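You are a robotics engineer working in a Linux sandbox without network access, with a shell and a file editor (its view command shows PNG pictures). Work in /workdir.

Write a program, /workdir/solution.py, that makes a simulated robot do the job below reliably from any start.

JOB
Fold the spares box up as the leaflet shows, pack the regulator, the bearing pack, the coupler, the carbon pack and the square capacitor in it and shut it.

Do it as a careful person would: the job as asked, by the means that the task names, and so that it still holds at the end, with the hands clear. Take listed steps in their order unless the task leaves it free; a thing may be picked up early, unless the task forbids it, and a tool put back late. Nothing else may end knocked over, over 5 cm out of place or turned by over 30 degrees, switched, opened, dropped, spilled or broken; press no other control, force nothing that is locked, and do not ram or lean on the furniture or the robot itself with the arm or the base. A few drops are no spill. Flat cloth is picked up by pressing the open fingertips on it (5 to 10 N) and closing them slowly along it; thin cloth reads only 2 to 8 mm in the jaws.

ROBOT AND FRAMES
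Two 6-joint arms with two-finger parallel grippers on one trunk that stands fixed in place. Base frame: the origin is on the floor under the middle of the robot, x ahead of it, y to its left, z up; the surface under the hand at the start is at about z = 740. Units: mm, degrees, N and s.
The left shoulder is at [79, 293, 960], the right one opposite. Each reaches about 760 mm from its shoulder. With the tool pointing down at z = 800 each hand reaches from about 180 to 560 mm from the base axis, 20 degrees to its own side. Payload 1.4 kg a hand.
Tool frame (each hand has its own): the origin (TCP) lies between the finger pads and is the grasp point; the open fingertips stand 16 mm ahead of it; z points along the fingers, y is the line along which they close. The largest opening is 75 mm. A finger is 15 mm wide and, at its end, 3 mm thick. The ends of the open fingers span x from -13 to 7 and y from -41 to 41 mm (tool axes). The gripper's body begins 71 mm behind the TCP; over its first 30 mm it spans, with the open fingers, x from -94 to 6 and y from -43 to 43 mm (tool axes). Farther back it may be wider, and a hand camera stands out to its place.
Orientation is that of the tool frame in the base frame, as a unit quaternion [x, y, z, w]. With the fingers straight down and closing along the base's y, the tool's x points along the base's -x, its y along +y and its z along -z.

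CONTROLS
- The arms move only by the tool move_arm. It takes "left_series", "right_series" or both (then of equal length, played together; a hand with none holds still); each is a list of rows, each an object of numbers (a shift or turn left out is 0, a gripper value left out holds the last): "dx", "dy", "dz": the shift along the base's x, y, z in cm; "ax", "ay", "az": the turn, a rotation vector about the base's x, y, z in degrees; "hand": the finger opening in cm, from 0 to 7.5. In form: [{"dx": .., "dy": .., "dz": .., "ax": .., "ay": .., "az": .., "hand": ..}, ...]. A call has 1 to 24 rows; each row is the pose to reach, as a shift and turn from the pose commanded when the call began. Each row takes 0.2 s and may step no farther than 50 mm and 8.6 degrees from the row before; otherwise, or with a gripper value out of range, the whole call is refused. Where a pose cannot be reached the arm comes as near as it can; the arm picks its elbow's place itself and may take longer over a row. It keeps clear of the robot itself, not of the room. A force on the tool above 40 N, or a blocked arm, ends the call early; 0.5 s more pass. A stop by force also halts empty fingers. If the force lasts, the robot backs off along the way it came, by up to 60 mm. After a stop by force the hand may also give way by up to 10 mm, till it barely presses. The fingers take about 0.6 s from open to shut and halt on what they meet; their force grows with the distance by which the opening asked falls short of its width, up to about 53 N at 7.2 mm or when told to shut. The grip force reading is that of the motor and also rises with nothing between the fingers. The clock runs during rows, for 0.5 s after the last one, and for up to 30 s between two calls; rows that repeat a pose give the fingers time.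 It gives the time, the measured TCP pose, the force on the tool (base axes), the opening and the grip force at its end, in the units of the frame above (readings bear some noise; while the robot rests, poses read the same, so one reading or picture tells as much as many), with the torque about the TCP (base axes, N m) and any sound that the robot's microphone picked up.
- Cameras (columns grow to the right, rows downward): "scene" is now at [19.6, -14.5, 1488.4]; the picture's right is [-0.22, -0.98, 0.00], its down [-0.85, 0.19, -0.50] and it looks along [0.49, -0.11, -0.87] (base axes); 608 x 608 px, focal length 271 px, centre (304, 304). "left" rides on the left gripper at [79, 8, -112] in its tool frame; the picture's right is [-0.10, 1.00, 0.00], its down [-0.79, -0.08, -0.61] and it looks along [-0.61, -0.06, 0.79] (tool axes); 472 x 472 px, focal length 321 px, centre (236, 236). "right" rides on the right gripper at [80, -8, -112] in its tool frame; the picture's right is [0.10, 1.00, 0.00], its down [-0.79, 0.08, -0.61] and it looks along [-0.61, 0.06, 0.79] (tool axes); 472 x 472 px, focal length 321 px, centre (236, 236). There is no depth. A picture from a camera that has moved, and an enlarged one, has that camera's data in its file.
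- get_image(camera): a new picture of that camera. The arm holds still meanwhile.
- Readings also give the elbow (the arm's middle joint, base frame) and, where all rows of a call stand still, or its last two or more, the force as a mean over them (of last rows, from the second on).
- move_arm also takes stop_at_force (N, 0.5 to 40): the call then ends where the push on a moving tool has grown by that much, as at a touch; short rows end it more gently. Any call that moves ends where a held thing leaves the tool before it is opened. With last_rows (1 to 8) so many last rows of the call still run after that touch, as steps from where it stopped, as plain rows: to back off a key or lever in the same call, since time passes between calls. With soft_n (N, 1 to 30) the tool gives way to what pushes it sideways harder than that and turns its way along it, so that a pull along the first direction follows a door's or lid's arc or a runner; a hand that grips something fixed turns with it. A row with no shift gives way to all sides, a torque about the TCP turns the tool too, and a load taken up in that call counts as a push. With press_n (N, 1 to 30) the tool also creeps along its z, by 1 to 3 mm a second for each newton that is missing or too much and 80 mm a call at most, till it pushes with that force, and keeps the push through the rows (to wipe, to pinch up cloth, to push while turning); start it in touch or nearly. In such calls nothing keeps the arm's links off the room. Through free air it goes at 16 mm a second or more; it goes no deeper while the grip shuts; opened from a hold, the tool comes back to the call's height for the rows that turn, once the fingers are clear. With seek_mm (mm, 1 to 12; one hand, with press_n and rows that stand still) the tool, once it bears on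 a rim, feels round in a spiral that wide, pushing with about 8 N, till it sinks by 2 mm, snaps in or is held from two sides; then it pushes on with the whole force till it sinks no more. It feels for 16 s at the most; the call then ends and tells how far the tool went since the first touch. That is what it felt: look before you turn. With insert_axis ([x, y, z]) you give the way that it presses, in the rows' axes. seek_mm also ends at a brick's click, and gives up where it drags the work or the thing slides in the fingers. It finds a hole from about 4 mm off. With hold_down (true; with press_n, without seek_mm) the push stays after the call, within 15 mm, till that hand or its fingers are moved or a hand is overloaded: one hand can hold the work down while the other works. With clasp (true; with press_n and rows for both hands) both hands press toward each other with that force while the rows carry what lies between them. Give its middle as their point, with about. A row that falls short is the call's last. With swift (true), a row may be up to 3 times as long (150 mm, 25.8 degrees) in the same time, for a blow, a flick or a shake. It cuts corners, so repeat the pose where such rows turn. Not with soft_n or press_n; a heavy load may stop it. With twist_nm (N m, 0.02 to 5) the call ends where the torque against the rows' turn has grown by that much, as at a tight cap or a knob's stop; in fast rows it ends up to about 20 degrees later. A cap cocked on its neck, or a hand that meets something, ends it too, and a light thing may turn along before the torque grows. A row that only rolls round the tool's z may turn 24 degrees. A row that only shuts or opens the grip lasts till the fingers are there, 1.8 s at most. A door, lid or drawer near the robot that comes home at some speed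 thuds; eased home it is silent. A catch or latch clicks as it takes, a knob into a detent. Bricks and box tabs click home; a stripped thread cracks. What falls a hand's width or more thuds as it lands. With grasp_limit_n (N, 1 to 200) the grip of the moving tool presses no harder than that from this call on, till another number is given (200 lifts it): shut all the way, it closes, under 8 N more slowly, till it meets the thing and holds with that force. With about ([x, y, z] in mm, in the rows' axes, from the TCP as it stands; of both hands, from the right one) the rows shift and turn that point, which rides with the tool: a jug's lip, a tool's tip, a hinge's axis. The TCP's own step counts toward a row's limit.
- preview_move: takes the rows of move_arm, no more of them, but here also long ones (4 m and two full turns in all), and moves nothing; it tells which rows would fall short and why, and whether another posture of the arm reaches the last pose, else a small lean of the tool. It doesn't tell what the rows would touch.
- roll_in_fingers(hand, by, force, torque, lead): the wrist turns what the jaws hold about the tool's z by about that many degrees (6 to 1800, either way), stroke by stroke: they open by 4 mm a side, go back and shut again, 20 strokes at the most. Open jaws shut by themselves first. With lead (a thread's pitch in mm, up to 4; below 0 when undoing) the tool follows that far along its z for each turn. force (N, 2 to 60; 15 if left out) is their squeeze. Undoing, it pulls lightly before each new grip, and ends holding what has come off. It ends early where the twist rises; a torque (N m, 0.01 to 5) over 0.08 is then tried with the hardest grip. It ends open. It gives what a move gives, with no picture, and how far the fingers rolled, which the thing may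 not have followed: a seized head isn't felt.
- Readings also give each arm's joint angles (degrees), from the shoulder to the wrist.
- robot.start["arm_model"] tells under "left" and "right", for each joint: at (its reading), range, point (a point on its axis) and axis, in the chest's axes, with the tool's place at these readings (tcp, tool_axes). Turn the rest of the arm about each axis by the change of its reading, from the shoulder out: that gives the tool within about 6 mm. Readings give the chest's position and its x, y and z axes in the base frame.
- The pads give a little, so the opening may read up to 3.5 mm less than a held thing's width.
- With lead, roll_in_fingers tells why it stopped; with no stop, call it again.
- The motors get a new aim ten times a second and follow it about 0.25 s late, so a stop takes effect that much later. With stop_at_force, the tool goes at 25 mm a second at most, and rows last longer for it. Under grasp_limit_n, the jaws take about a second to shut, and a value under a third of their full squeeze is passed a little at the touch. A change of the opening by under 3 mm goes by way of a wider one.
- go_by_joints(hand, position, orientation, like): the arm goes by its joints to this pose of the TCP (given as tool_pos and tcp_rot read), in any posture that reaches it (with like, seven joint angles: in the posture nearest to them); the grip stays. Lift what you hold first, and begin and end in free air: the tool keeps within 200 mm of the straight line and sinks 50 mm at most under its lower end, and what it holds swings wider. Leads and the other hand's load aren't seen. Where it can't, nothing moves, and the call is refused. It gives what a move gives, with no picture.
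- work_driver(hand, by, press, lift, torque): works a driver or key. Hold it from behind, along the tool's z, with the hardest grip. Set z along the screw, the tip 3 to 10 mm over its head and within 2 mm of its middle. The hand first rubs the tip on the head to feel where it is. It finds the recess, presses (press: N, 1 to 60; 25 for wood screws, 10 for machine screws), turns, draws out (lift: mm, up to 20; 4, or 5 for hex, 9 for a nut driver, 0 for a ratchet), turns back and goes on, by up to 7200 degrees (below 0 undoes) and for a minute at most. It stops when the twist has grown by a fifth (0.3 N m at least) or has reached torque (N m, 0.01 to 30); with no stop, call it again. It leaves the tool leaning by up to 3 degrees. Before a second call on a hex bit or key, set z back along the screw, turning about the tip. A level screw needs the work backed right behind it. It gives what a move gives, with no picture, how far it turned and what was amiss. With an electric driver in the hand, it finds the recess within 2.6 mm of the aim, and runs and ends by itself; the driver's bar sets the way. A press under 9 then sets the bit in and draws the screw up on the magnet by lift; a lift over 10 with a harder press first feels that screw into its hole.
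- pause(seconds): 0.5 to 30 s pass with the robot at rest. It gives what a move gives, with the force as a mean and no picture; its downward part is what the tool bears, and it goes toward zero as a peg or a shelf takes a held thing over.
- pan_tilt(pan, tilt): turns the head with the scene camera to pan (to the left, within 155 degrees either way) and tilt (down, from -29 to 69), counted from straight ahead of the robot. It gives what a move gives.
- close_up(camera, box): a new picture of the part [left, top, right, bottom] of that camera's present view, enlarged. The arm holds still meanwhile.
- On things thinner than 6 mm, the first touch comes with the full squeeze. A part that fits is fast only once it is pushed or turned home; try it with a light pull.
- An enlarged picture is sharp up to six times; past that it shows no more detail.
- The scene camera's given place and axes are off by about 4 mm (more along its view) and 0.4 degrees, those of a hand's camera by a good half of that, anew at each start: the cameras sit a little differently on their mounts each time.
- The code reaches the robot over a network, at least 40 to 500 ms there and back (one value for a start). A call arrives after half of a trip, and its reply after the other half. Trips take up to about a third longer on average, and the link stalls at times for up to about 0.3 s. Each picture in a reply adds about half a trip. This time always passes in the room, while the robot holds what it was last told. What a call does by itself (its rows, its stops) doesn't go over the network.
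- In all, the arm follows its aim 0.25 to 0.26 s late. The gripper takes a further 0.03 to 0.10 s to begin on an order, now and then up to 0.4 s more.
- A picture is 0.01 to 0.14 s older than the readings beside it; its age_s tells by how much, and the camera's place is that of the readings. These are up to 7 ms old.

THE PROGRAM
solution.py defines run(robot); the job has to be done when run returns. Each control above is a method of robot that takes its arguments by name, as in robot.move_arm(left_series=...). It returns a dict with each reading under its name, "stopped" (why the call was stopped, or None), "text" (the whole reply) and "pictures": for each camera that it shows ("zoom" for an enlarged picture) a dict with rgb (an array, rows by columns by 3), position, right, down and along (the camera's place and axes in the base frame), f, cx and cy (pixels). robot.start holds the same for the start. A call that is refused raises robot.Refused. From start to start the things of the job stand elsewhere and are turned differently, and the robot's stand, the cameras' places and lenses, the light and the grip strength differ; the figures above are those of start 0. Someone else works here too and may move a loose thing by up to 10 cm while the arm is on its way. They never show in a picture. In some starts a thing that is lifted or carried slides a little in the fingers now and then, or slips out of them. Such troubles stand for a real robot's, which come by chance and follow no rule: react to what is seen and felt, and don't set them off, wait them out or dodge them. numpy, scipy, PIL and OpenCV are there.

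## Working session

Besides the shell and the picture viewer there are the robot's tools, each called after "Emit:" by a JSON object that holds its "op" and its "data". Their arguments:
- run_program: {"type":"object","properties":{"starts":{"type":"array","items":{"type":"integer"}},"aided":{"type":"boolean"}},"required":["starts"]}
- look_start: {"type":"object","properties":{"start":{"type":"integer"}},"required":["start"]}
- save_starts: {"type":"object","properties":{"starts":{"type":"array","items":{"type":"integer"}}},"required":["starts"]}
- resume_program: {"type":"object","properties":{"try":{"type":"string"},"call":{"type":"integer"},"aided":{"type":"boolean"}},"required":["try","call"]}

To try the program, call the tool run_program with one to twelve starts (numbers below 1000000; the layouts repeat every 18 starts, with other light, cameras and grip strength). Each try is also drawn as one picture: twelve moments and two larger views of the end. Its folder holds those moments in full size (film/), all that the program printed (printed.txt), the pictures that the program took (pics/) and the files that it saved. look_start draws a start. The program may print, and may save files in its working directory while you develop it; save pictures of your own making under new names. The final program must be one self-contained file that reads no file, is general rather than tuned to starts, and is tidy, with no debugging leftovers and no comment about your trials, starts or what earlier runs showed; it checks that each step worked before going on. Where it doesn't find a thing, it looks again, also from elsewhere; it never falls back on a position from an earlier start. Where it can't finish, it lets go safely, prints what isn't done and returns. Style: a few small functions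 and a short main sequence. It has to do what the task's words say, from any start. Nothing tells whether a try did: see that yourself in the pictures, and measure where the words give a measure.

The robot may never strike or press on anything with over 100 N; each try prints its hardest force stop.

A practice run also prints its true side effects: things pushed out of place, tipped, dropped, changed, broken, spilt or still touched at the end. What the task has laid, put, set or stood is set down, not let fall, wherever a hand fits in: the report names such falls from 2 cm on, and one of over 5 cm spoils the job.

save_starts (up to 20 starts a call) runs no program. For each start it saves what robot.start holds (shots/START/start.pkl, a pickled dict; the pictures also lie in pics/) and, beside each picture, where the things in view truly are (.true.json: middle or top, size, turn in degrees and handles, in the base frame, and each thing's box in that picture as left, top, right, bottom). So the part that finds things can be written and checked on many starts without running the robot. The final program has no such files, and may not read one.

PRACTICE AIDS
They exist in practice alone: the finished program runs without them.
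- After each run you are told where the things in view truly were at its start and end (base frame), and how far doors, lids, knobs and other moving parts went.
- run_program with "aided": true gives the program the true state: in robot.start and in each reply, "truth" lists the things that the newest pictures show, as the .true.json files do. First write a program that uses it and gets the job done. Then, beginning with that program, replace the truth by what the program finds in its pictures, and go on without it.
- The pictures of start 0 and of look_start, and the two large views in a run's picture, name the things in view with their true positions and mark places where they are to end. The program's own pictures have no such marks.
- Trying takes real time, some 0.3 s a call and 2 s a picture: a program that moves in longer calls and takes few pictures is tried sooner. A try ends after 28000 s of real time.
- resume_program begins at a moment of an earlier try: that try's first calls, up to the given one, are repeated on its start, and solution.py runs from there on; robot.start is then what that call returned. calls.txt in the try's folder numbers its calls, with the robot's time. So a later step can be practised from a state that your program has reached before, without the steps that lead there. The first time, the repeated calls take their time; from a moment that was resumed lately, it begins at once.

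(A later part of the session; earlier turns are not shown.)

```bash
cd /workdir && cat src/fold.py src/swing.py
```

```text
def stance(state, name, along, flip, skew):
    """For a hand at a panel's crease, its jaws closing across it, a maker of steps.

    A step puts a fingertip (1 the outer, -1 the inner, 0 between them) so far out from the crease and so far up.
    """
    parent, out, crease, outline = PANELS[name]
    R, t = panel_frames(state)[parent]
    axis = np.cross(out, Z)
    origin = t + (middle_of(name) + np.multiply.outer(along, axis) + np.multiply.outer(np.abs(skew), Z / 10)) @ R.T
    upright = rot(Z, flip) @ rot(out, skew) @ np.c_[-axis, out, -Z]
    plane = R @ np.c_[out, Z]

    def step(place, lean, width, finger=0, force=(0, 0), gap=None):
        place = place - polar(finger * (width if gap is None else gap) / 2, -lean)
        return Step(origin + place @ plane.T, R @ rot(axis, -lean) @ upright, width, plane @ force)
    return step


def depth_of(name):
    _, out, crease, outline = PANELS[name]
    return max(np.array(outline) @ out[:2]) - crease


def middle_of(name):
    """The point of a crease that lies across from the middle of the flap's far edge."""
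    _, out, _, outline = PANELS[name]
    corners = np.c_[outline, np.zeros(len(outline))]
    return corners[corners @ out > max(corners @ out) - 1].mean(0) - out * depth_of(name)


def squeeze_shapes(depth, pin, bite, angles, most_lean):
    """Fold angle, lean and opening at which jaws pinned beside the crease hold the flap, as far as they can."""
    for angle in angles:
        face = polar(CARD / 2, angle - 90) + (pin, -CARD / 2)
        edge, tip = polar(depth, angle) + face, polar(depth - bite, angle) + face
        lean = heading(edge) - np.degrees(np.arcsin(min(1, bite / np.hypot(*edge))))
        lean = heading(tip) if angle - heading(tip) > 90 else lean
        if lean > most_lean or edge @ polar(1, lean) < 5:
            return
        yield angle, -lean, max(edge @ polar(1, lean), tip @ polar(1, lean))


STANCES = dict(along=(-50, -25, 0, 25, 50), flip=(0, 180), skew=(0, 6, -6, 13, -13, 20, -20))
LID_STANCES = dict(STANCES, along=[-12], skew=(0, 6, 13, -13, 20, -20))
PRESS = (0, -25)


def let_go(at, foot, lean):
    return [at(foot, 0.85 * lean, 75, -1, (0, -8)), at((foot[0], 6), 0.7 * lean, 75, -1), at((foot[0], 70), -4, 75, -1)]


def shifted(steps, shift):
    return [step._replace(tip=step.tip + shift) for step in steps]


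def touch_down(rig, side, land):
    """Land, once more where the jaws have missed their aim, and tell how far beside it they stand."""
    lead = np.zeros(3)
    for first in (1, -2, -2, -2):
        rig.move(side, shifted(land[first:], lead), 7)
        miss = (rig.tool(side).tip - land[-1].tip) * (1, 1, 0)
        lead -= 0.8 * miss
        if abs(miss @ land[-1].axes[:, 1]) < 1.8:
            break
    return miss


def peel_path(state, side, name, width=66, level=2, **how):
    """Clamp a flat flap between one fingertip at its edge and one that pins the card, and tip it up."""
    at, depth = stance(state, name, **how), depth_of(name)
    foot = depth + 3 - width, CARD / 2
    return ([at((depth + 5, up), 6, 75, 1) for up in (55, 9, -CARD / 2)],
            [at(foot, level - tilt, width - 7 - tilt / 4, -1, PRESS, width) for tilt in (4, 9, 15, 22, 29, 36, 42)],
            let_go(at, foot, -40))


def family(name):
    """A flap, the panel that bears it, and the panels that it bears."""
    return [each for each in NAMES if name in (each, PANELS[each][0])] + [PANELS[name][0]]


def peel_planner(rig, name):
    return single(rig, partial(peel_path, name=name), STANCES, family(name))


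def roll_flap(rig, side, steps):
    """Roll the jaws over the pinning fingertip. It presses as hard as the arm may, and they grip as hard as it holds."""
    arm, more = rig.arms[side], 1
    for step in steps:
        force, tilt = more * step.force, abs(step.axes[2, 1])
        press = -force[2] * joint_load(side, inverse(side, step.tip, step.axes)[0], force)[1]
        hard = step.force[2] < -20
        rig.move(side, [step._replace(force=force)], 6, grip=press * np.interp(tilt, (0.05, 0.25), (0.65, 0.46)) if hard else 18, rest=1)
        more = np.clip(more + hard * (29 - 8 * tilt - np.linalg.norm(arm.force)) / 60, 0.6, 1.25)
        note(rig, f"{arm.opening:.0f}/{now(rig, rig.name)}")


def peel(rig, name):
    """Rock the jaws level until both fingertips bear, close them on the flap's edge, and tip it up."""
    plan, = arrange(rig, peel_planner(rig, name))
    side, arm, depth, lean, moments = plan.side, rig.arms[plan.side], depth_of(name), 6, []
    shift = touch_down(rig, side, approach(rig, plan)[0])
    at = stance(rig.state, name, *(plan.path.keywords[key] for key in STANCES))
    edge = partial(at, (depth + 5, -CARD / 2), finger=1, force=PRESS)
    while arm.grip < 11 and arm.opening > depth + 10 and lean > -5:
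        shifted_over = max(moments) - moments[-1] if moments else 0
        closer = arm.width - 3.2 * (shifted_over > 0.3 or arm.width < 75)
        rig.move(side, shifted([edge(lean, arm.width), edge(lean, closer)], shift), 8, rest=1)
        moments.append(arm.moment @ rot(Z, rig.state[2]) @ np.cross(PANELS[name][1], Z))
        lean -= np.interp(max(moments) - moments[-1], (0.3, 1.2), (0.7, 0.2))
    _, roll, leave = plan.path(rig.state, width=arm.opening, level=lean + 1.5)
    roll_flap(rig, side, shifted(roll, shift))
    rig.move(side, shifted(leave, shift), 20)


def roll_over(at, foot, depth, bite, angles, press):
    shapes = list(squeeze_shapes(depth, -foot[0], bite, np.linspace(*angles, 100), 40))
    shapes = [shapes[i] for i in np.linspace(0, len(shapes) - 1, 9).astype(int)]
    return shapes[0], [at(foot, lean, width - np.interp(angle, (60, 135), (14, 5)), -1, press, width)
                       for angle, lean, width in shapes], let_go(at, foot, shapes[-1][1])


def flap(state, name):
    """A flap's depth and angle. The wall top folds as one with the inner wall, and the lid is shut where it lies level."""
    if name == "wall top":
        return 53.4, state[ANGLE[name]] + state[ANGLE["inner wall"]]
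    return depth_of(name), min(state[ANGLE[name]], 95) + state[ANGLE["back wall"]] - 90 if name == "lid" else state[ANGLE[name]]


def squeeze_path(state, side, name, peak, along, flip, skew):
    """Pin the card beside the crease with one fingertip and roll the flap over toward it with the other."""
    depth, angle = flap(state, name)
    at, edge = stance(lying(state), name, along * np.cos(np.radians(flip)), flip, skew), polar(depth, angle)
    pin = min(75 - 6 - edge[0], depth + 8, 34 if name == "wall top" else 99)
    foot, lean = (-pin, CARD / 2), np.interp(angle, (28, 40), (-0.5, -4))
    bite = min(edge[1] + lean - 3, depth - 0.6 * pin)
    (_, start, gap), roll, leave = roll_over(at, foot, depth, bite, (angle, peak), PRESS if edge[0] > 34.5 else (0, -18))
    start = min(lean, start + 2)
    wide = (10 if name in SIDES else 0) - pin
    land = [at(place, lean, 75, -1) for place in ((wide, max(55, height_of(state, name) + 20)), (wide, 14), (-pin, 11), foot)]
    press = 0, np.interp(edge[0], (34, 38), (-16, -23))
    catch = [at(foot, lean, 75, -1, (0, -10)), at(foot, start, 75, -1, press), at(foot, start, roll[0].width, -1, press, gap)]
    return land, catch + roll, leave + [raised(leave[-1], 70 * ("lid" in name))]


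def lying(state):
    """The box with the panels that are loose at its ends pressed onto the table."""
    return with_angles(state, dict.fromkeys(["back wall", "lid"] + ["front wall"] * int(state[ANGLE["inner wall"]] < 80), 0))


def height_of(state, name):
    return on_panels(state, RIM_PANEL, RIM_POINT)[RIM_PANEL == NAMES.index(name), 2].max() - TABLE


def squeeze(rig, name, peak):
    choices = STANCES if name in SIDES else LID_STANCES if "lid" in name else dict(STANCES, along=(-12, 12))
    plan, = arrange(rig, single(rig, partial(squeeze_path, name=name, peak=peak), choices, NAMES if "lid" in name else family(name)))
    land, roll, leave = approach(rig, plan)
    shift = touch_down(rig, plan.side, land)
    roll_flap(rig, plan.side, shifted(roll, shift))
    rig.robot.pause(seconds=8)
    rig.move(plan.side, shifted(leave, shift), 20)


def grab_path(state, side, name, **how):
    """One finger goes under a flap that stands clear of the table and lifts it to the other; then both turn it up."""
    at, angles = stance(state, name, **how), np.linspace(0, 45, 5)
    land = [at((out, up), 45, width, -1) for out, up, width in ((10, 100, 75), (3, 42, 75), (-3, 20, 56))]
    lift = [at(polar(depth_of(name), angle) - polar(34, 45), 45, gap - 5, 1, gap=gap)
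            for angle, gap in zip(angles, 34 * np.tan(np.radians(45 - angles)) + CARD)]
    bend = [at(polar(7, angle), 90 - angle, 0) for angle in (60, 75, 90)]
    return land, lift + bend, [bend[0], at((4, 12), 30, 40), at((40, 100), 30, 40)]


GRABS = dict(along=(-15, 15), flip=(0, 180), skew=(0, 15, -15, 30, -30, 45, -45))


def grab_planner(rig, name):
    return with_hold(rig, partial(grab_path, name=name), GRABS, ["lid", name], dict(HOLDS, y=(-25, 15)))


def grab(rig, name):
    work, hold = arrange(rig, grab_planner(rig, name))
    with held_down(rig, hold):
        land, bend, leave = approach(rig, work)
        rig.move(work.side, land, 10)
        for step in bend:
            rig.move(work.side, [step], 8, grip=30, rest=1)
            tell(rig, "grab", work.side)
        rig.move(work.side, leave, 15)
    return {name: 42}


def carried(step, R, t):
    return step._replace(tip=step.tip @ R.T + t, axes=R @ step.axes)


def pinch_path(state, side, name, moves, along, flip, skew):
    """Pinch a standing wall between its ears, carry it through some moves (each a turn and a shift), and let go at the last."""
    wide, slopes = np.cos(np.radians(flip)), 35 * np.tan(np.radians([np.maximum(0, -skew), 43 + skew]))
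    at = stance(state, name, wide * np.clip(wide * along, slopes[0] - 56, 56 - slopes[1]), flip, skew)
    out = polar(40, state[ANGLE[name]])[0]
    down = [at((out, 80), 0, 45), at((out, 15), 0, 45), at((out / 2, 13), 0, 22), at((0, 13), 0, 0)]
    up = [at((0, 13), 0, 0), at((2, 15), 0, 40), at((2, 80), 0, 40)]
    return down, [carried(down[-1], *move) for move in moves], [carried(step, *moves[-1]) for step in up]


def drag_path(state, side, moves, **how):
    """Shut fingers press on the middle of a blank that has no wall to pinch, and draw it along."""
    (*down, on), = hold_path(state, side, **how)
    middle, (R, t) = panel_frames(state)["floor"][1], moves[-1]
    along = [carried(on._replace(force=4 * unit(R @ middle + t - middle) - 9 * Z), *move) for move in moves]
    return down + [on._replace(force=-9 * Z)], along, [raised(along[-1], up) for up in (0, 75)]


def tipping(state, name, angle):
    """The move of the tray that folds a crease to this angle while its flap stays on the table."""
    (R, t), (S, s) = (panel_frames(with_angles(state, {name: a}))[name] for a in (0, angle))
    return R @ S.T, t - R @ S.T @ s


PINCHES = dict(along=(-55, -25, 0, 25, 55), flip=(0, 180), skew=(0, 10, 18, -10, -20, -30))


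def sliding(state, place):
    """The moves that take the box step by step to another place."""
    R, t = panel_frames(state)["floor"]
    frames = [panel_frames(between)["floor"] for between in np.linspace(state, placed(state, place), 7)]
    return [(S @ R.T, s - S @ R.T @ t + up * Z) for (S, s), up in zip(frames + frames[-1:], [6] * 7 + [0])]


def upright_sides(state):
    return [wall for wall in SIDES if state[ANGLE[wall]] > 55]


def pinches(rig, state, moves):
    found = [plan for wall in upright_sides(state) for plan in plans(rig, state, partial(pinch_path, name=wall, moves=moves), PINCHES, TRAY)]
    return found or plans(rig, state, partial(drag_path, moves=moves), dict(HOLDS, y=[55]))


def slide(rig, stop):
    plan = best(pinches(rig, rig.state, sliding(rig.state, stop)))
    down, along, up = approach(rig, plan)
    rig.move(plan.side, down, 12, grip=30, rest=2)
    rig.move(plan.side, along, 12, grip=30, rest=2)
    rig.state[PLACE] = stop
    rig.move(plan.side, up, 12, grip=30)
    review(rig)


PLACES = np.array(list(product(range(265, 561, 20), range(-320, 321, 20), range(-25, 246, 10))), float)


def placed(state, place):
    return np.r_[place, state[3:]]


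def apart(places, place):
    return np.linalg.norm((places - place) * (1, 1, 2), axis=-1)


def box_room(rig, places):
    """The least room that the box would have at some places, to the things about it and before it would tip off the table."""
    middle = places * (1, 1, 0)
    flat, risen = (on_panels(placed(state, 0 * Z), RIM_PANEL[::5], RIM_POINT[::5]) for state in (lying(rig.state), rig.state))
    spots = np.c_[flat[:, :2], risen[:, 2]] @ rot(Z, -places[..., 2]) + middle[..., None, :]
    gaps = [np.linalg.norm((spots - part.centre)[..., :2], axis=-1) - np.hypot(*part.size[:2]) / 2 - 10
            for name, part in rig.room.parts.items() if name not in rig.packed]
    gaps = np.min([rig.room.distance(spots * (1, 1, 0) + TABLE * Z) - 15, to_robot(spots) - 20, *gaps], axis=(0, -1))
    return np.min([gaps, rig.room.inside_edge(spots.mean(-2)) - 70, rig.room.inside_edge(middle) - 55], axis=0)


def way_lengths(places, place):
    """How far the box has to be slid between a place and each of some free ones, keeping to these."""
    nodes = np.r_[[place], places] * (1, 1, 2)
    steps = cdist(nodes, nodes) + 1e-3
    near = steps < 36
    near[0] = steps[0] < steps[0, 1:].min(initial=99) + 36
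    return dijkstra(steps * near, indices=0)[1:]


def route(rig, end, places):
    """The stops on a way for the box to another place, each made with one pinch. Empty if there is none."""
    stops, left = [rig.state[PLACE]], way_lengths(places, end)
    while apart(start := stops[-1], end):
        state, away_from = placed(rig.state, start), apart(places, start)
        ahead = (left < np.min(left + 2 * away_from) - 19) & (away_from < 330) & (away_from > 0)
        ahead = places[ahead][np.argsort((left + 0.6 * away_from)[ahead])[:900]]
        ahead = ahead[box_room(rig, np.linspace(start, ahead, 7)).min(0) > min(0, box_room(rig, start)) - 3]
        stop = next((ahead[i] for i in np.arange(30) ** 2 if i < len(ahead) and best(pinches(rig, state, sliding(state, ahead[i]))).score > 0), None)
        if stop is None or len(stops) > 5:
            return []
        stops.append(stop)
    return stops[1:]


def better_place(rig, planner, score):
    """The route to the place for the box that best combines more ease for some work with a short way there."""
    here, tried = rig.state[PLACE], set()
    places = PLACES[(box_room(rig, PLACES) > 0) & (abs(PLACES[:, 2] - here[2]) <= (360 if upright_sides(rig.state) else 5))]
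    lengths = way_lengths(places, here)
    hopes = np.where(np.isfinite(lengths), np.minimum(10, max(score, -50) + apart(places, here)), -99)
    while np.any(better := hopes > max(score + 3, -4)):
        i = np.argmax(hopes - lengths / 50 + 99 * better)
        if i not in tried:
            tried.add(i)
            hopes = np.minimum(hopes, max(worst(planner(placed(rig.state, places[i]))), -50) + apart(places, places[i]))
        elif way := route(rig, places[i], places):
            return way
        else:
            hopes[apart(places, places[i]) < 30] = -99
    return []


def arrange(rig, planner):
    """Slide the box to where some work is easy, unless it is easy enough here, and give the plans for that work."""
    team = planner(rig.state)
    for enough in (3, -1, -1, -1):
        if worst(team) >= enough:
            break
        way = better_place(rig, planner, worst(team))
        for stop in way:
            slide(rig, stop)
        if not way and worst(team) < -3:
            with ignoring(rig, *KINDS):
                way = better_place(rig, planner, worst(team))
            clear_table(rig, way)
        team = planner(rig.state)
    show(*team)
    if worst(team) < -8:
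        raise Trouble("there is no room for the hands")
    return team


def bow_planner(rig, name, peak):
    """A planner for taking the tray by a side and tipping it onto a flat flap."""
    def planner(state):
        moves = [tipping(state, name, peak * share) for share in np.sin(np.linspace(0, np.pi, 9))]
        swung = on_panels(state, SPOT_PANEL, SPOTS)[SPOTS @ PANELS[name][1] < -150] @ moves[4][0].T + moves[4][1]
        card = swung, -15 if name == "front wall" else -50
        R, t = panel_frames(state)["floor"]
        room = min(swing_room(with_angles(state, {name: 25}), moves), rig.room.inside_edge(t + R @ PANELS[name][1] * 170))
        return [best(plan._replace(score=min(plan.score, ease(rig, plan.side, plan.path(state)[1][4:5], card), room))
                     for plan in pinches(rig, state, moves))]
    return planner


def swing_room(state, moves):
    spots = on_panels(state, SPOT_PANEL, SPOTS)
    stops = np.array([spots @ R.T + t for R, t in moves])
    return to_robot(np.linspace(stops[:-1], stops[1:], 8)).min() - 20


def bow(rig, name, peak):
    plan, = arrange(rig, bow_planner(rig, name, peak))
    down, tip, up = approach(rig, plan)
    rig.move(plan.side, down, 12, rest=3)
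    rig.move(plan.side, [step._replace(force=-4 * Z) for step in tip[:5]], 10, rest=25)
    tell(rig, "tipped", plan.side)
    rig.move(plan.side, tip[5:] + up, 14)
    look_over(rig, name)


def look_over(rig, name):
    """Take a hand to where its camera sees a flap well."""
    R, t = panel_frames(rig.state)[name]
    spot = R @ middle_of(name) + t
    side = max(HANDS, key=lambda side: min(0, ease(rig, side, [lookout(side, spot)])) + np.linalg.norm(spot - BASE[side]) / 100)
    park(rig, other(side))
    travel(rig, side, lookout(side, spot))


def raise_path(state, side, **how):
    """A leaning finger goes under the front wall and raises it."""
    at, start = partial(stance(state, "front wall", **how), finger=1), state[ANGLE["front wall"]]
    top = state[ANGLE["wall top"]] + state[ANGLE["inner wall"]]
    rise = []
    for angle in np.linspace(start, 84, 6):
        corner = polar(50, angle)
        up = max(5, corner[1] * 0.66)
        ends = [corner * min(1, up / corner[1]), corner, corner + polar(54, angle + top)]
        rise.append((max(x - (z - up) * np.tan(np.radians(LEAN)) for x, z in ends) + 2, up))
    clear = max(50, (polar(50, start) + polar(54, start + top))[0]) + 12
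    return ([at((clear + 10, 80), LEAN, 75)], [at(place, LEAN, 75) for place in [(clear, 8)] + rise],
            [at(place, LEAN, 75) for place in ((45, 35), (85, 60), (90, 100))])


def snap_path(state, side, **how):
    """One finger goes under the straight front panels, the other pins the front wall, and they turn up what lies beyond."""
    at, clear = stance(state, "front wall", **how), polar(104, state[ANGLE["front wall"]])[0] + 12

    def bent(slope, lean, gap, press):
        return at(polar(31, slope + 3), lean, gap - 4, -1, polar(press, 0.7 * slope - 90), gap)
    return ([at((clear + 10, 80), LEAN, 75, 1)],
            [at((clear, 7), LEAN, 75, 1), at((70, 7), LEAN, 75, 1), at((50, 9), 46, 60, 1), at((37, 11), 38, 45, 1)],
            [bent(40, 38, 17, 0), bent(34, 32, 20, 4), bent(28, 25, 23, 7), bent(21, 19, 26, 9)],
            [bent(12, 12, 28, 11), bent(0, 0, 30, 15), bent(0, -13, 28, 17), bent(0, -24, 26, 17), bent(0, -34, 22, 17)],
            let_go(at, (31, CARD / 2), -34))


def roll_path(state, side, **how):
    """One finger raises the front wall, the other turns the inner wall down behind it, and the jaws press it home."""
    at, (above, rise, _) = partial(stance(state, "front wall", **how), finger=1), raise_path(state, side, **how)
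    rise += [at((4, 34), LEAN, 48), at((4, 34), 34, 48), at((4, 33), 22, 46)]
    over = [at((3, 28), 15, 44), at((3, 22), 11, 42), at((3, 16), 7, 34), at((2, 14), 2, 27)]
    home = [at((x, 16), lean, width, force=(0, -5), gap=max(width, 10))
            for x, lean, width in ((8, -10, 29), (8, -10, 22), (8, -10, 16), (8, -10, 10), (8, -10, 0), (2, 0, 0), (1, 4, 0))]
    settle = [at((2, up), 0, 0, force=(0, -press), gap=10) for up, press in ((16, 5), (8, 20))]
    return above, rise, over, home, settle, [at((12, 12), 0, 36), at((16, 30), 0, 56), at((16, 110), 0, 56)]


LEAN = 48
ROLLS = dict(along=(-10, 10), flip=(0, 180), skew=(0, 12, -12, 24, -24))
FLOOR_HOLDS = dict(HOLDS, y=(-10, 15))


def snap(rig, name):
    work, hold = arrange(rig, with_hold(rig, snap_path, dict(ROLLS, skew=(0, 6, -7, -14, -22)), NAMES, FLOOR_HOLDS))
    with held_down(rig, hold):
        _, under, bend, over, leave = approach(rig, work)
        rig.guide(work.side, under, most=8, lift=5)
        roll_flap(rig, work.side, bend)
    park(rig, hold.side)
    roll_flap(rig, work.side, over)
    rig.robot.pause(seconds=8)
    rig.move(work.side, leave, 20)
    return {"front wall": 10, name: 60}


def raise_wall(rig, name):
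    work, hold = arrange(rig, with_hold(rig, raise_path, ROLLS, NAMES, FLOOR_HOLDS))
    with held_down(rig, hold):
        _, rise, leave = approach(rig, work)
        rig.guide(work.side, rise, most=14, lift=7)
        rig.move(work.side, leave, 15)


def roll_wall(rig, name):
    work, hold = arrange(rig, with_hold(rig, roll_path, ROLLS, NAMES, FLOOR_HOLDS, stages=2))
    with held_down(rig, hold):
        _, rise, over, home, settle, leave = approach(rig, work)
        force = rig.guide(work.side, rise, most=14, lift=7)
    park(rig, hold.side)
    rig.guide(work.side, [step._replace(force=force) for step in over], most=16, lift=2)
    for _ in range(3):
        for step in home:
            rig.move(work.side, [step], 8, grip=30, rest=2)
            tell(rig, "home", work.side)
        rig.move(work.side, settle, 8, grip=8, rest=5)
        tell(rig, "soft", work.side)
        if rig.clicks >= 2:
            rig.state = with_angles(rig.state, FRONT)
            break
    rig.move(work.side, leave, 15)
    return FRONT
```

```bash
cd /workdir && cat src/push.py; cat src/dev.py src/e.py; cat tools/g.sh tools/r.sh; ls runs | tail -15; ls runs/098_start66
```

```text
DOWN = np.diag([-1.0, 1, -1])
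SHUT_FINGERS = np.array([(x, y * (2.5 + up / 7), -up) for up in np.arange(0, 50, 4.0)
                         for x in (6, -6 - 0.9 * up) for y in (1, -1)])


def leaning(side, point, lean, sway=0):
    """The turn that makes hanging fingers at a point lean away from the shoulder and sway across that."""
    way = heading(point - BASE[side])
    return rot(Z, way) @ rot(Y, -lean) @ rot(X, sway) @ rot(Z, -way)


def with_angles(state, angles):
    state = state.copy()
    state[[ANGLE[name] for name in angles]] = list(angles.values())
    return state


def hold_path(state, side, x, y, roll, lean, sway):
    """Shut fingers come down on the floor of the box."""
    R, t = panel_frames(state)["floor"]
    spot = t + np.stack([x, y, x * 0 + CARD / 2], -1) @ R.T
    hold = Step(spot, leaning(side, spot, lean, sway) @ rot(Z, heading(spot - BASE[side]) + roll) @ DOWN, 0, -18 * Z)
    return [raised(hold, 75), raised(hold, 10), hold],


HOLDS = dict(x=(-50, 0, 50), y=(-110, -50, 0, 55, 150), roll=(-80, 0, 80), lean=(0, 15, 30, 42), sway=(-20, 0, 20))


def with_hold(rig, maker, choices, touches, holds, stages=3):
    """A planner for work of one hand whose first stages leave the other room to hold the box down."""
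    def planner(state):
        teams = []
        for work in plans(rig, state, maker, choices, touches)[:6]:
            if work.score < -5 or teams and worst(teams[-1]) > min(8, work.score):
                break
            beside = swept(work.side, sum(work.path(state)[:stages], []), 25)
            teams.append((work, plans(rig, state, hold_path, holds, (), [other(work.side)], beside)[0]))
        return max(teams, key=worst, default=(work, work))
    return planner


@contextmanager
def held_down(rig, hold):
    above, near, down = hold.path(rig.state)[0]
    travel(rig, hold.side, above)
    rig.move(hold.side, [near, down._replace(force=-3 * Z)], 12)
    rig.move(hold.side, [down._replace(tip=rig.tool(hold.side).tip)], 12)
    yield
    rig.move(hold.side, [raised(down, 0), above], 15)


def ear_path(state, side, name, peak, first, last, lean, sway):
    """Shut fingers come down behind an ear and push it round its crease, low down and tips first."""
    _, out, crease, outline = PANELS[name]
    path = []
    for angle in np.linspace(state[ANGLE[name]] - 22, peak, 9):
        R, t = panel_frames(with_angles(state, {name: angle}))[name]
        spot, push = t + R @ (out * (crease + 42) + (103 * np.sign(outline[0][0]), 0, -CARD / 2)), R[:, 2]
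        axes = leaning(side, spot, lean, sway) @ rot(Z, heading(-push) + first + (last - first) * max(0, angle) / peak) @ DOWN
        ahead = np.degrees(np.arcsin(axes[..., :2, 2] @ push[:2]))
        axes = rot(unit(np.cross(push, Z)), np.maximum(0, np.interp(angle, (35, 90), (14, -25)) - ahead)) @ axes
        corners = SHUT_FINGERS @ np.swapaxes(axes, -1, -2)
        leading = np.where(corners[..., 2] < 34, corners @ R @ (Z - 0.5 * out), -99).argmax(-1)
        lead = np.einsum("...ij,...j->...i", axes, SHUT_FINGERS[leading])
        lead = lead + np.multiply.outer(np.maximum(0, (corners[..., :12, :] @ R @ out).min(-1) - lead @ R @ out), R @ out)
        force = push * np.interp(angle - state[ANGLE[name]], (0, 15), (0, 1.2))
        path.append(Step((spot - lead) * (1, 1, 0) + (TABLE + 13) * Z, axes, 0, force))
    overhang = panel_frames(state)[name][0][:, 0] * np.sign(outline[0][0]) * (42, 42, 0)
    (start,), (off,) = shifted(path[:1], overhang), shifted(path[-1:], (18 * R @ out - 12 * push) * (1, 1, 0))
    return [raised(start, 60)], [start] + path, [raised(off, 0), raised(off, 60)]


EAR_PUSHES = dict(first=(-80, -30, 0, 30, 80), last=(-140, -110, -55, 0, 55, 110, 140), lean=(-28, -14, 0, 12, 24), sway=(-22, 0, 22))


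def ear_planner(rig, name):
    return with_hold(rig, partial(ear_path, name=name, peak=155), EAR_PUSHES, [name], HOLDS)


def push_ear(rig, name):
    work, hold = arrange(rig, ear_planner(rig, name))
    with held_down(rig, hold):
        _, push, leave = approach(rig, work)
        rig.move(work.side, push, 10, rest=12)
        tell(rig, "ear", work.side)
        rig.move(work.side, leave, 20)
    return {name: 87, PANELS[name][0]: 78}


# ---- development only
import pickle, json, copy, time as _t
np.set_printoptions(precision=1, suppress=True, linewidth=200)
class Spy:
    def __init__(s, robot, n=0): s.r=robot; s.n=n; s.start=robot.start; s.Refused=robot.Refused; s.T={}; s.log=open('log.jsonl','w'); s.marks=open('marks.pkl','wb'); s.note(robot.start)
    def note(s, r):
        s.fresh={t['name']:t for t in r.get('truth',[])}; s.T.update(s.fresh); s.last=r
    def __getattr__(s, name):
        def f(**k):
            s.n+=1; r=getattr(s.r,name)(**k)
            if name!='preview_move':
                s.note(r); [print('  SOUND',s.n,k,v) for k,v in r.items() if 'sound' in k or 'hear' in k]; d={a:v for a,v in r.items() if a!='pictures'}; d.update(n=s.n,call=name)
                if 'rig' in s.__dict__: d['arms']={h:{a:getattr(x,a) for a in('goal','load','told','way')} for h,x in s.rig.arms.items()}; d['state']=s.rig.state
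                s.log.write(json.dumps(d,default=lambda a:a.tolist())+'\n'); s.log.flush()
            return r
        return f
def short(n): return ''.join(w[0] for w in n.split())
def true_state(rig):
    T=rig.robot.T; s=rig.state.copy()
    if 'spares box' in T: b=T['spares box']; s[:3]=*b['centre'][:2],s[2]+(b['yaw']-s[2]+180)%360-180
    for n,i in ANGLE.items():
        if 'spares box '+n in T: s[i]=T['spares box '+n]['now']
    return s
SEEN={}
def tell(rig,tag='',side=None):
    T=rig.robot.T; b=T.get('spares box',{}); x=''
    if side: a=rig.arms[side]; B=rot(Z,-rig.state[2]); I=lambda v:np.round(v).astype(int); x=f"w{a.opening:.0f} g{a.grip:.0f} F{I(-B@a.force)} at{I(B@(rig.tool(side).tip-[*rig.state[:2],TABLE]))} dp{I(B@(forward(side,a.q)[0]-forward(side,a.goal)[0]))}"
    print(f"[{rig.robot.n}] {tag} {x} box {[int(v) for v in b.get('centre',[])[:2]+[b.get('yaw',0)]]}{' tilt%d'%b['tilt'] if b.get('tilt') else ''} "+' '.join(f"{short(n[11:])}={t['now']:.0f}" for n,t in sorted(T.items()) if abs(t.get('now',0)-SEEN.get(n,0))>.9)); SEEN.update({n:t['now'] for n,t in T.items() if abs(t.get('now',0)-SEEN.get(n,0))>.9})
def mark(rig):
    d={k:v for k,v in rig.__dict__.items() if k not in('robot','arms','overview','room')}; d['parts']={k:tuple(v) for k,v in rig.room.parts.items()} if getattr(rig,'room',None) else {}
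    pickle.dump((rig.robot.n,d,{h:a.__dict__ for h,a in rig.arms.items()},None),rig.robot.marks); rig.robot.marks.flush()
def begin(robot,saved=None):
    rig=Rig.__new__(Rig)
    if saved:
        import glob
        f=open(glob.glob('/workdir/runs/%s*/marks.pkl'%saved[0])[0],'rb'); M={}
        try:
            while 1: m=pickle.load(f); M[m[0]]=m[1:]
        except EOFError: pass
        d,arms,ov=M[saved[1]]; rig.__dict__.update(d); rig.robot=Spy(robot,saved[1]); rig.arms={}
        for h in arms: rig.arms[h]=Arm.__new__(Arm); rig.arms[h].__dict__.update(arms[h]); rig.arms[h].grip=0; rig.arms[h].unsure=False
        rig.overview=View.__new__(View); rig.room=Room.__new__(Room); rig.overview.__dict__,rig.room.__dict__=pickle.load(open(glob.glob('/workdir/runs/%s*/room.pkl'%saved[0])[0],'rb')); rig.room.parts={k:Part(*v) for k,v in d['parts'].items()}; keep(rig)
    else:
        rig.__init__(Spy(robot)); rig.overview=View(rig,'scene',robot.start['pictures']['scene'])
    rig.robot.rig=rig
    return rig
_move=Rig.move
def _m(s,*a,**k):
    mark(s); r=_move(s,*a,**k); mark(s); return r
Rig.move=_m
def show(*ps): print('  plan',' | '.join(f"{p.side[0]}{p.score:.0f} "+' '.join(f'{k[:2]}={v:.0f}' for k,v in p.path.keywords.items() if isinstance(v,(float,int))) for p in ps if p.path))
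def stage(rig,way,name): way=getattr(way,'func',way); mark(rig); rig.way=way.__name__; rig.name=name; print(f'\n== [{rig.robot.n}] {way.__name__} {name}',end=' ',flush=True)
def judge(rig,share):
    if OFFLINE: return
    T=true_state(rig); d=rig.state-T; rig.offs=getattr(rig,'offs',[])+[d[:3]]; dp=d[:3]-np.median(rig.offs[-9:],0)
    bad=' '.join(f"{short(n)}{T[i]:.0f}>{rig.state[i]:.0f}" for n,i in ANGLE.items() if abs(d[i])>(12 if 'ear' in n else 6))
    if bad or share<.5 or np.abs(dp).max()>4: print(f"<{rig.robot.n} k{share:.1f} {bad}{dp.round().astype(int) if np.abs(dp).max()>4 else ''}>",end=' ')
Rig.name=""
def now(rig,name): return round(rig.robot.fresh.get('spares box '+name,{}).get('now',-1))
def keep(rig): pickle.dump((rig.overview.__dict__,dict(rig.room.__dict__,parts={})),open('room.pkl','wb')); mark(rig)
def note(rig,text,part=None):
    if text=='ATTEMPT': import sys,traceback; e=sys.exception(); text+=' %r %s'%(e,[(f.name,f.lineno) for f in traceback.extract_tb(e.__traceback__)][-3:])
    t=rig.robot.fresh.get(part[0]) if part and part[1] else None
    print(text,np.r_[(part[1].centre-t['centre'])[:2],(part[1].yaw-t['yaw']+45)%90-45].round().astype(int) if t else '',end='; ')
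_vi=View.__init__
def _v(s,rig,camera,picture):
    _vi(s,rig,camera,picture); r=rig.robot
    if isinstance(r,Spy) and hasattr(rig,'state') and r.n and not OFFLINE:
        if 'views' not in r.__dict__: r.views=open('views.pkl','wb')
        pickle.dump(dict(n=r.n,camera=camera,pic=dict(picture,rgb=cv2.imencode('.png',np.asarray(picture['rgb']))[1]),arms={h:(a.q,a.opening) for h,a in rig.arms.items()},
                         state=rig.state,spread=rig.spread,truth=r.fresh,way=getattr(rig,'way',''),name=getattr(rig,'name',''),tag='review' if any(f.function=='review' for f in __import__('inspect').stack(0)) else '',shift={h:a.camera_shift for h,a in rig.arms.items()},parts={k:tuple(v) for k,v in rig.room.parts.items()} if getattr(rig,'room',None) else {}),r.views); r.views.flush()
View.__init__=_v; OFFLINE=False
SENSE = {"left": np.array([-1, 1, 1, 1, -1, -1]), "right": np.ones(6)}
ZERO = np.array([0, 0, 90, 0, 90, 0])
def run(robot):
    import traceback, contextlib
    saved=SAVED if robot.start.get('clock',9)>1 else None
    rig=begin(robot,saved); msg='DONE'
    with open('dbg.txt','w',buffering=1) as f, contextlib.redirect_stdout(f):
        for g in STAGES[saved[2]+1 if saved else 0:LAST+1]:
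            if not attempt(rig,g): msg='END '+g.__name__; print(msg); break
            if g is survey: keep(rig)
        T=rig.robot.T; print('\nFINAL',' '.join(f"{short(n[11:])}:{t['now']:.0f}" for n,t in sorted(T.items()) if 'now' in t))
    print(msg,'cpu %.0f'%_t.process_time())
SAVED=None; LAST=9
# g.sh RUN n0 n1 [width]
sh /workdir/tools/d.sh $1 . 3000 | sed -E 's/ F\[[^]]*\]//g; s/\[[0-9]+\] grab w/w/g; s/RESULT //g; s/\(the readings.*measured one//; s/ [lr][fb]e[-0-9]+>[-0-9]+//g; s/<[0-9]+ k(0.[7-9]|1.0)>//g' | awk -F'[][]' -v a=$2 -v b=$3 '$2>=a && $2<=b' | cut -c1-${4:-600}
# r.sh RUN CALL STAGE LAST [extra python] : set up a resume
d=$(ls -d /workdir/runs/$1* | head -1); c=$(python3 - <<E
import json
c=None
for l in open('$d/log.jsonl'):
    d=json.loads(l)
    if d['n']<=$2 and d.get('clock'): c=d['clock']
print(c)
E
)
sed -i '/^SAVED/,$d' /workdir/src/e.py; echo "SAVED=('$(basename $d)',$2,$3); LAST=$4" >> /workdir/src/e.py; echo "$5" >> /workdir/src/e.py; sh /workdir/b.sh; grep "^ *$2\b" $d/calls.txt | cut -c1-80; echo clock $c
095_start71
096_start71
097_start63
098_start56
098_start57
098_start58
098_start59
098_start61
098_start62
098_start66
098_start69
098_start81
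098_start83
098_start86
098_start89
calls.txt
dbg.txt
film
film.png
log.jsonl
marks.pkl
pics
printed.txt
solution.py
views.pkl
```

```bash
cd /workdir && cat runs/098_start66/dbg.txt | cut -c1-1500; cat runs/098_start66/calls.txt | cut -c1-100 | tail -28; ls runs/098_start66/pics | head -40; cat tools/off.py; cat tools/w.py
```

```text
squ 0.43 [-4  4 -2]; the square capacitor is not to be seen
ATTEMPT Trouble('the square capacitor is not to be seen') [('attempt', 1997), ('survey', 1006), ('locate', 983)] ; [9] RESULT  box [421, -156, 153] 
squ 0.44 [ 3  4 -2]; the square capacitor is not to be seen
ATTEMPT Trouble('the square capacitor is not to be seen') [('attempt', 1997), ('survey', 1006), ('locate', 983)] ; [18] RESULT  box [421, -156, 153] 
squ 0.43 [ 4  4 -2]; the square capacitor is not to be seen
ATTEMPT Trouble('the square capacitor is not to be seen') [('attempt', 1997), ('survey', 1006), ('locate', 983)] ; [27] RESULT  box [421, -156, 153] 
END survey

FINAL bw:-0 fw:-0 iw:0 lbe:0 llw:0 l:0 lf:0 rbe:0 rfe:-0 rlw:0 rs:0 wt:-0
1 2.9 s move_arm
2 5.9 s move_arm
3 6.1 s get_image
4 6.6 s get_image
5 8.6 s close_up
6 9.3 s close_up
7 9.8 s close_up
8 10.2 s close_up
9 10.8 s close_up
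10 12.1 s move_arm
11 12.9 s move_arm
12 13.1 s get_image
13 13.6 s get_image
14 15.6 s close_up
15 16.2 s close_up
16 16.7 s close_up
17 17.1 s close_up
18 17.6 s close_up
19 18.9 s move_arm
20 19.8 s move_arm
21 20.0 s get_image
22 20.5 s get_image
23 22.4 s close_up
24 23.0 s close_up
25 23.5 s close_up
26 23.9 s close_up
27 24.5 s close_up
000_left.json
000_left.png
000_right.json
000_right.png
000_scene.json
000_scene.png
004_scene.json
004_scene.png
005_scene.json
005_scene.png
006_zoom.json
006_zoom.png
007_zoom.json
007_zoom.png
008_zoom.json
008_zoom.png
009_zoom.json
009_zoom.png
010_zoom.json
010_zoom.png
014_scene.json
014_scene.png
015_scene.json
015_scene.png
016_zoom.json
016_zoom.png
017_zoom.json
017_zoom.png
018_zoom.json
018_zoom.png
019_zoom.json
019_zoom.png
020_zoom.json
020_zoom.png
024_scene.json
024_scene.png
025_scene.json
025_scene.png
026_zoom.json
026_zoom.png
import glob,pickle,time,sys,os
exec(open('/workdir/solution.py').read())
OFFLINE=True; os.chdir('/tmp')
def load(run,n):
    class R: start={'truth':[]}; Refused=Exception
    return begin(R,(run,n))
def room(s):
    st,r,state=pickle.load(open('/workdir/tools/rooms.pkl','rb'))[s]
    class R: start=st
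    rig=Rig(R); rig.room=Room.__new__(Room); rig.room.__dict__=r; r['parts']={k:Part(*v) for k,v in r['parts'].items()}; rig.state[:17]=state[:17]; rig.overview=View(rig,'scene',st['pictures']['scene']) if 'pictures' in st else type('V',(),dict(eye=np.array([20,-15,1488.]))); return rig
UV=lambda p:(int((p[0]+p[1])/2**.5),int((p[0]-p[1])/2**.5))
def why(rig,state,plan,beside=None,stages=9):
    st=sum(plan.path(state)[:stages],[]); q,sl,w,f=postures(plan.side,st); c,r=balls(plan.side,q,w); d=(rig.room.distance(c)-r)[:,:-4]; A=lambda d:'%d@%s'%(d.min(),','.join(map(str,np.unravel_index(d.argmin(),d.shape))))
    return f"{plan.side[0]}{plan.score:.0f} {[int(v) for v in plan.path.keywords.values() if isinstance(v,float)]} slack{A(np.minimum(q-Q_LOW,Q_HIGH-q))}/{sl.min():.0f} room{A(d)} plate{A(off_plate(c,r))} table{A(3*(c[:,4:,2]-TABLE-r[4:]+5))}"+(' mate'+A((cdist(c.reshape(-1,3),beside[0])-beside[1]).min(1).reshape(len(q),-1)-r) if beside else '')
# w.py RUN n0 n1 [cols size] : montage of recorded views
import sys,glob,pickle,cv2,numpy as np
def views(run):
    f=open(glob.glob(f'/workdir/runs/{run}*')[0]+'/views.pkl','rb')
    try:
        while 1: yield pickle.load(f)
    except EOFError: pass
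def montage(ims,cols,size,labels=()):
    ims=[cv2.resize(i,(size,size),interpolation=cv2.INTER_AREA) for i in ims]
    for i,l in zip(ims,labels): cv2.putText(i,l,(3,13),0,.45,(255,0,0),1)
    ims+=[ims[0]*0]*(-len(ims)%cols); cv2.imwrite('/workdir/view/a.png',np.vstack([np.hstack(ims[i:i+cols]) for i in range(0,len(ims),cols)])[...,::-1])
if __name__=='__main__':
    a=sys.argv[1:]; V=[v for v in views(a[0]) if int(a[1])<=v['n']<=int(a[2])]
    montage([cv2.imdecode(v['pic']['rgb'],1) for v in V],int(a[3]),int(a[4]),[f"{v['n']} {v['camera']} {v['tag']}" for v in V])
```

```bash
cd /workdir && sed -n 1,234p src/see.py
```

```text
class View:
    """One picture with its camera, whose place is corrected by the estimated errors."""

    def __init__(self, rig, camera, shot):
        self.camera, self.rgb, self.f = camera, np.asarray(shot["rgb"]), shot["f"]
        self.centre = np.array([shot["cx"], shot["cy"]]) - 0.5
        self.eye = np.array(shot["position"], float)
        self.axes = np.array([shot["right"], shot["down"], shot["along"]]).T
        if camera in HANDS:
            arm = rig.arms[camera]
            self.eye, self.axes, self.q = (self.eye - arm.tcp) @ arm.axes - 16 * Z + arm.camera_shift, arm.axes.T @ self.axes, arm.q
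        self.smooth = cv2.GaussianBlur(self.rgb.astype(np.float32), (0, 0), 0.8)
        self.covered = self.hidden(rig)
        light = self.smooth.sum(2) + 20
        yellow = self.smooth @ np.float32([10, 10, -20]) / light
        self.card = np.clip(yellow - np.median((yellow - np.sign(yellow - 0.9))[self.covered == 0]), -1, 1)
        self.weigh_up(rig, np.dstack([np.log(light) / 0.12, self.card / 0.8])[::2, ::2])

    def weigh_up(self, rig, shades):
        """For every other pixel: its sight line, and how much it speaks for card there and for an edge below and beside it."""
        spots = (np.dstack(np.indices(shades.shape[:2])[::-1]) * 2 - self.centre) / self.f
        self.rays = np.dstack([spots, np.ones(shades.shape[:2])]).astype(np.float32)
        eye, axes = self.pose(rig.state)
        sight, clear = self.rays @ axes.T, self.covered[::2, ::2] == 0
        on_table = rig.room.inside_edge(eye + sight * (TABLE - eye[2]) / sight[..., 2:]) > 0 if rig.room else 1
        self.worth = np.minimum(self.card[::2, ::2], on_table) * clear
        steps = [np.linalg.norm(shades - np.roll(shades, 1, axis), axis=2) for axis in (0, 1)]
        self.edges = [(cv2.GaussianBlur(np.minimum(step, 1.5), (0, 0), 1) - 0.3) * clear for step in steps]

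    def pose(self, state):
        if self.camera == "scene":
            return self.eye + state[MOUNT["scene"][:3]], turn(state[MOUNT["scene"][3:]]) @ self.axes
        tip, axes = true_pose(state, self.camera, self.q)
        return tip + axes @ self.eye, axes @ self.axes

    def project(self, state, points):
        eye, axes = self.pose(state)
        local = (points - eye) @ axes
        return self.centre + self.f * local[..., :2] / np.maximum(local[..., 2:], 1)

    def hidden(self, rig):
        """The pixels that the robot itself may cover."""
        mask, state = np.zeros(self.rgb.shape[:2], np.uint8), rig.state
        eye, axes = self.pose(state)
        for side in HANDS:
            for centre, radius in zip(*standing(rig, side)):
                if side != self.camera and (centre - eye) @ axes[:, 2] > radius + 15:
                    ring = self.project(state, centre + (radius + 8) * SPHERE)
                    cv2.fillConvexPoly(mask, cv2.convexHull(ring.astype(np.int32)), 1)
        if self.camera == "scene":
            plate = np.c_[span(-70, 162, -415, 415), np.full(4, 893)]
            cv2.fillConvexPoly(mask, self.project(state, plate).astype(np.int32), 1)
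        else:
            tip, R, width, _ = rig.tool(self.camera)
            for solid in (FINGER + width / 2 * Y, (FINGER + width / 2 * Y) * (1, -1, 1), PALM):
                cv2.fillConvexPoly(mask, cv2.convexHull(self.project(state, tip + solid @ R.T).astype(np.int32)), 1)
        return mask


SPHERE = unit(np.array([p for p in np.ndindex(4, 4, 4)]) - 1.5)
FINGER = np.array([(x, y, z) for back, thick, z in ((-10, 6, 4), (-54, 18, -46), (-98, 30, -76)) for x in (10, back) for y in (-4, thick)])
PALM = np.array(list(product((-98, 10), (-72, 72), (-68, -100))))
FINGER_BALLS = np.array([[0, 2, -7, 7], [-8, 4, -28, 14], [-22, 8, -58, 24], [-65, 8, -72, 20]])
HAND_BALLS = np.array([[-14, 24, -102, 26], [-14, -24, -102, 26], [-74, 24, -102, 26], [-74, -24, -102, 26],
                       [-44, 0, -140, 34], [80, 0, -128, 24], [40, 0, -130, 14]])


def balls(side, q, width):
    """Centres and radii of balls that cover an arm, fingers first."""
    tip, R, points, axes = forward(side, q)
    centres = [tip + R @ (x, y * s, z) + R[..., 1] * np.asarray(width)[..., None] * s / 2
               for x, y, z, _ in FINGER_BALLS for s in (1, -1)]
    centres += [tip + R @ ball[:3] for ball in HAND_BALLS]
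    shoulder, elbow, wrist, hub = (points[..., i, :] for i in range(1, 5))
    centres += [hub, hub - 60 * axes[..., 4, :], wrist + 25 * axes[..., 3, :], wrist - 25 * axes[..., 3, :]]
    centres += [wrist + (elbow - wrist) * t for t in (0.2, 0.4, 0.6, 0.8, 1)]
    centres += [elbow + (shoulder - elbow) * t for t in (0.25, 0.5, 0.75, 1)]
    radii = np.r_[FINGER_BALLS[:, 3].repeat(2), HAND_BALLS[:, 3], 36, 38, 38, 38, 42, 45, 50, 60, 65, 50, 50, 50, 55]
    return np.stack(centres, -2), radii


def sample(image, pixels, outside):
    pixels = pixels.astype(np.float32)
    return cv2.remap(image, pixels[..., 0], pixels[..., 1], cv2.INTER_LINEAR, borderValue=outside)


def render(view, state):
    """Which panel every other pixel should show (-1 for none), and how unlike any two panels should look."""
    eye, axes = view.pose(state)
    shape, rays = view.worth.shape, view.rays.reshape(-1, 3)
    nearest, shown, faces = np.zeros(len(rays), np.float32), np.full(len(rays), -1, np.int8), []
    for i, (R, t) in enumerate(panel_frames(state).values()):
        R, t = axes.T @ R, (t - eye) @ axes
        corners = PANELS[NAMES[i]][3] @ R.T[:2] + t
        pixels = view.centre + view.f * corners[:, :2] / np.maximum(corners[:, 2:], 5)
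        inside = np.flatnonzero(cv2.fillPoly(np.zeros(shape, np.uint8), [np.int32(pixels * 4)], 1, shift=3).view(bool))
        nearness = rays.take(inside, 0) @ np.float32(R[:, 2] / (t @ R[:, 2]))
        first = nearness > nearest[inside]
        nearest[inside[first]], shown[inside[first]] = nearness[first], i
        faces.append(R[:, 2] * np.sign(t @ R[:, 2]))
    return shown.reshape(shape), np.minimum(1, cdist(*[faces + [0 * Z]] * 2))


def agreement(views, state):
    """How well some pictures show card and edges where the state has them."""
    score = 0
    for view in views:
        shown, unlike = render(view, state)
        score += view.worth[shown >= 0].sum() / 100
        for axis, edges in enumerate(view.edges):
            beside = np.roll(shown, 1, axis)
            border = np.flatnonzero(shown != beside)
            score += unlike[shown.flat[border], beside.flat[border]] @ edges.flat[border] / 10
    return score


def visible_rim(view, state):
    """The rim points in sight, each on the face that forms the outline, with its normal in the picture."""
    eye = view.pose(state)[0]
    at = lambda shift: on_panels(state, RIM_PANEL, RIM_POINT + shift)
    middle = at(0)
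    sight = unit(middle - eye)
    outward = unit(np.cross(at(np.cross(Z, RIM_NORMAL)) - middle, sight))
    outward *= np.sign(((at(RIM_NORMAL) - middle) * outward).sum(1))[:, None]
    up = ((at(Z) - middle) * outward).sum(1)[:, None]
    ahead = ((at(RIM_NORMAL) - middle) * outward).sum(1)[:, None]
    shift = CARD / 2 * np.where(RIM_CUT[:, None], np.sign(up) * Z, up * Z + ahead * RIM_NORMAL)
    point = at(shift)
    pixels = view.project(state, point)
    normal = unit(view.project(state, point + outward) - pixels + 1e-9)
    first = np.minimum(*[card_hits(state, eye, point + outward * mm).min(0) for mm in (0.7, 3.5)])
    return RIM_POINT + shift, pixels, normal, first


def match_rim(view, state, reach):
    """Pairs of a point on the card's outline and the edge found for it within so many pixels."""
    flat, pixels, normal, behind = visible_rim(view, state)
    along = np.arange(-reach - 1, reach + 1.1, 0.5)
    line = pixels[:, None] + along[:, None] * normal[:, None]
    card = np.where(sample(view.covered, line, 1) > 0, np.nan, sample(view.card, line, np.nan))
    drop = np.nan_to_num(card[:, :-4] - card[:, 4:])
    due = np.isinf(behind) & ~np.isnan(card[:, len(along) // 2])
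    found, edge = due & (drop.max(1) > 0.5), pixels + along[drop.argmax(1) + 2, None] * normal
    return RIM_PANEL[found], flat[found], edge[found], normal[found], due.sum()


def fit(views, state, prior, spread):
    """Refine a state until the card's outline lies on the edges in the pictures. Give it, its spread and the share that does."""
    weight = np.linalg.inv(spread)
    for reach in (10, 6, 4, 3):
        matches = [match_rim(view, state, reach) for view in views]
        miss = lambda s: np.concatenate([((view.project(s, on_panels(s, panel, flat)) - edge) * normal).sum(1)
                                         for view, (panel, flat, edge, normal, _) in zip(views, matches)])
        base = miss(state)
        slope = np.array([(miss(state + 0.01 * e) - base) / 0.01 for e in np.eye(len(state))]).T
        change = np.zeros(len(state))
        for scale in np.geomspace(reach, max(0.7, reach / 8), 6):
            trust = slope.T / (1 + ((base + slope @ change) / scale) ** 2) / max(3, reach) ** 2
            change = np.linalg.solve(trust @ slope + weight, weight @ (prior - state) - trust @ base)
        state = state + change
    fitting, due = np.sum(np.abs(base + slope @ change) < 1.5), sum(match[-1] for match in matches)
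    return state, np.linalg.inv(trust @ slope + weight), (fitting + 10) / (due + 10)


def scene_view(rig, points):
    """An enlarged picture from the head that holds these points."""
    pixels = rig.overview.project(rig.state, points)
    size = len(rig.overview.rgb)
    side = int(np.clip(np.ptp(pixels, axis=0).max() + 24, size / 6, size))
    left, top = np.clip((pixels.min(0) + pixels.max(0) - side) / 2, 0, size - side).astype(int).tolist()
    reply = rig.robot.close_up(camera="scene", box=[left, top, left + side, top + side])
    return View(rig, "scene", reply["pictures"]["zoom"])


def picture(rig, camera):
    return View(rig, camera, rig.robot.get_image(camera=camera)["pictures"][camera])


def hand_view(rig, side):
    """A picture from a hand, once it has stopped swaying."""
    rig.read(rig.robot.pause(seconds=1.2))
    rig.doubt(ERROR[side], [0.13, 0.13, 0.13, 0.22, 0.22, 0.22])
    return picture(rig, side)


def search(views, guess, doubt):
    """Set the doubtful numbers of a state, one at a time and ever more finely, to what agrees best with the pictures."""
    state, wrists = guess, [i for view in views for i in ERROR.get(view.camera, [])]
    from_head = [view for view in views if view.camera == "scene"]
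    if from_head:
        state = max((placed(guess, guess[PLACE] + doubt[PLACE] * (x, y, 0)) for x, y in product(range(-3, 4), repeat=2)),
                    key=partial(agreement, from_head))
    for level, coarse in enumerate((2, 1.6, 1)):
        for i in PLACE + sorted([*ANGLE.values(), *wrists], key=lambda i: -doubt[i] / FINE[i]):
            if doubt[i] > FINE[i] * (1.5, 1, 1)[level]:
                step, angle = FINE[i] * coarse, i in ANGLE.values()
                count = int(max(1, 130 / step if angle and level == 1 and from_head else (3.5, 1.5, 0)[level] * doubt[i] / step))
                tries = state + np.outer(np.arange(-count, count + 1) * step, np.arange(len(state)) == i)
                tries = [each for each in tries if not angle or -4 < each[i] < 125 or each[i] == state[i]]
                judges = from_head if from_head and i in PLACE and level < 2 else views
                state = max(tries, key=lambda s: agreement(judges, s) - np.log1p(((s[i] - guess[i]) / doubt[i]) ** 2 / 2))
    return state


def estimate(rig, views, priors=()):
    """Update the state from some pictures, by the prior that suits them best, and tell what share of the outline fits."""
    found = [(search(views, state, np.sqrt(np.diag(spread))), state, spread) for state, spread in priors or [(rig.state, rig.spread)]]
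    state, prior, spread = max(found, key=lambda each: agreement(views, each[0]))
    state, spread, share = fit(views, state, with_angles(prior, {name: state[i] for name, i in ANGLE.items()}), spread)
    if share > 0.3:
        rig.state, rig.spread = state, spread
    judge(rig, share)
    return share


def box_view(rig):
    states = [rig.state] + [with_angles(rig.state, {"back wall": 70, "lid": 10})] * bool(rig.packed)
    return scene_view(rig, np.concatenate([on_panels(state, RIM_PANEL, RIM_POINT) for state in states]))


def camera_shift(views):
    """How far a hand's camera is from its given place, by where some of its pictures show the open fingertips."""
    view, light = views[0], np.median([view.smooth.sum(2) for view in views], axis=0)
    across, misses = 0.04 * np.eye(3), 0
    for tip in np.array([(4.3, -39.6, 1), (4.3, 39.6, 1)]) - view.eye:
        spot = (tip @ view.axes)[:2] / (tip @ view.axes[:, 2])
        patch = cv2.getRectSubPix(light, (31, 31), tuple(view.centre + view.f * spot))
        finger = np.argwhere(largest(patch < (np.median(patch[:8]) + np.quantile(patch[-4:], 0.2)) / 2))
        top = finger[finger[:, 0] <= finger[0, 0] + 2].mean(0)[::-1] - 15
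        sight = view.axes @ unit(np.r_[spot + top / view.f, 1])
        across, misses = across + np.eye(3) - np.outer(sight, sight), misses + tip - sight * (sight @ tip)
    return np.clip(np.linalg.solve(across, misses), -4, 4)
```

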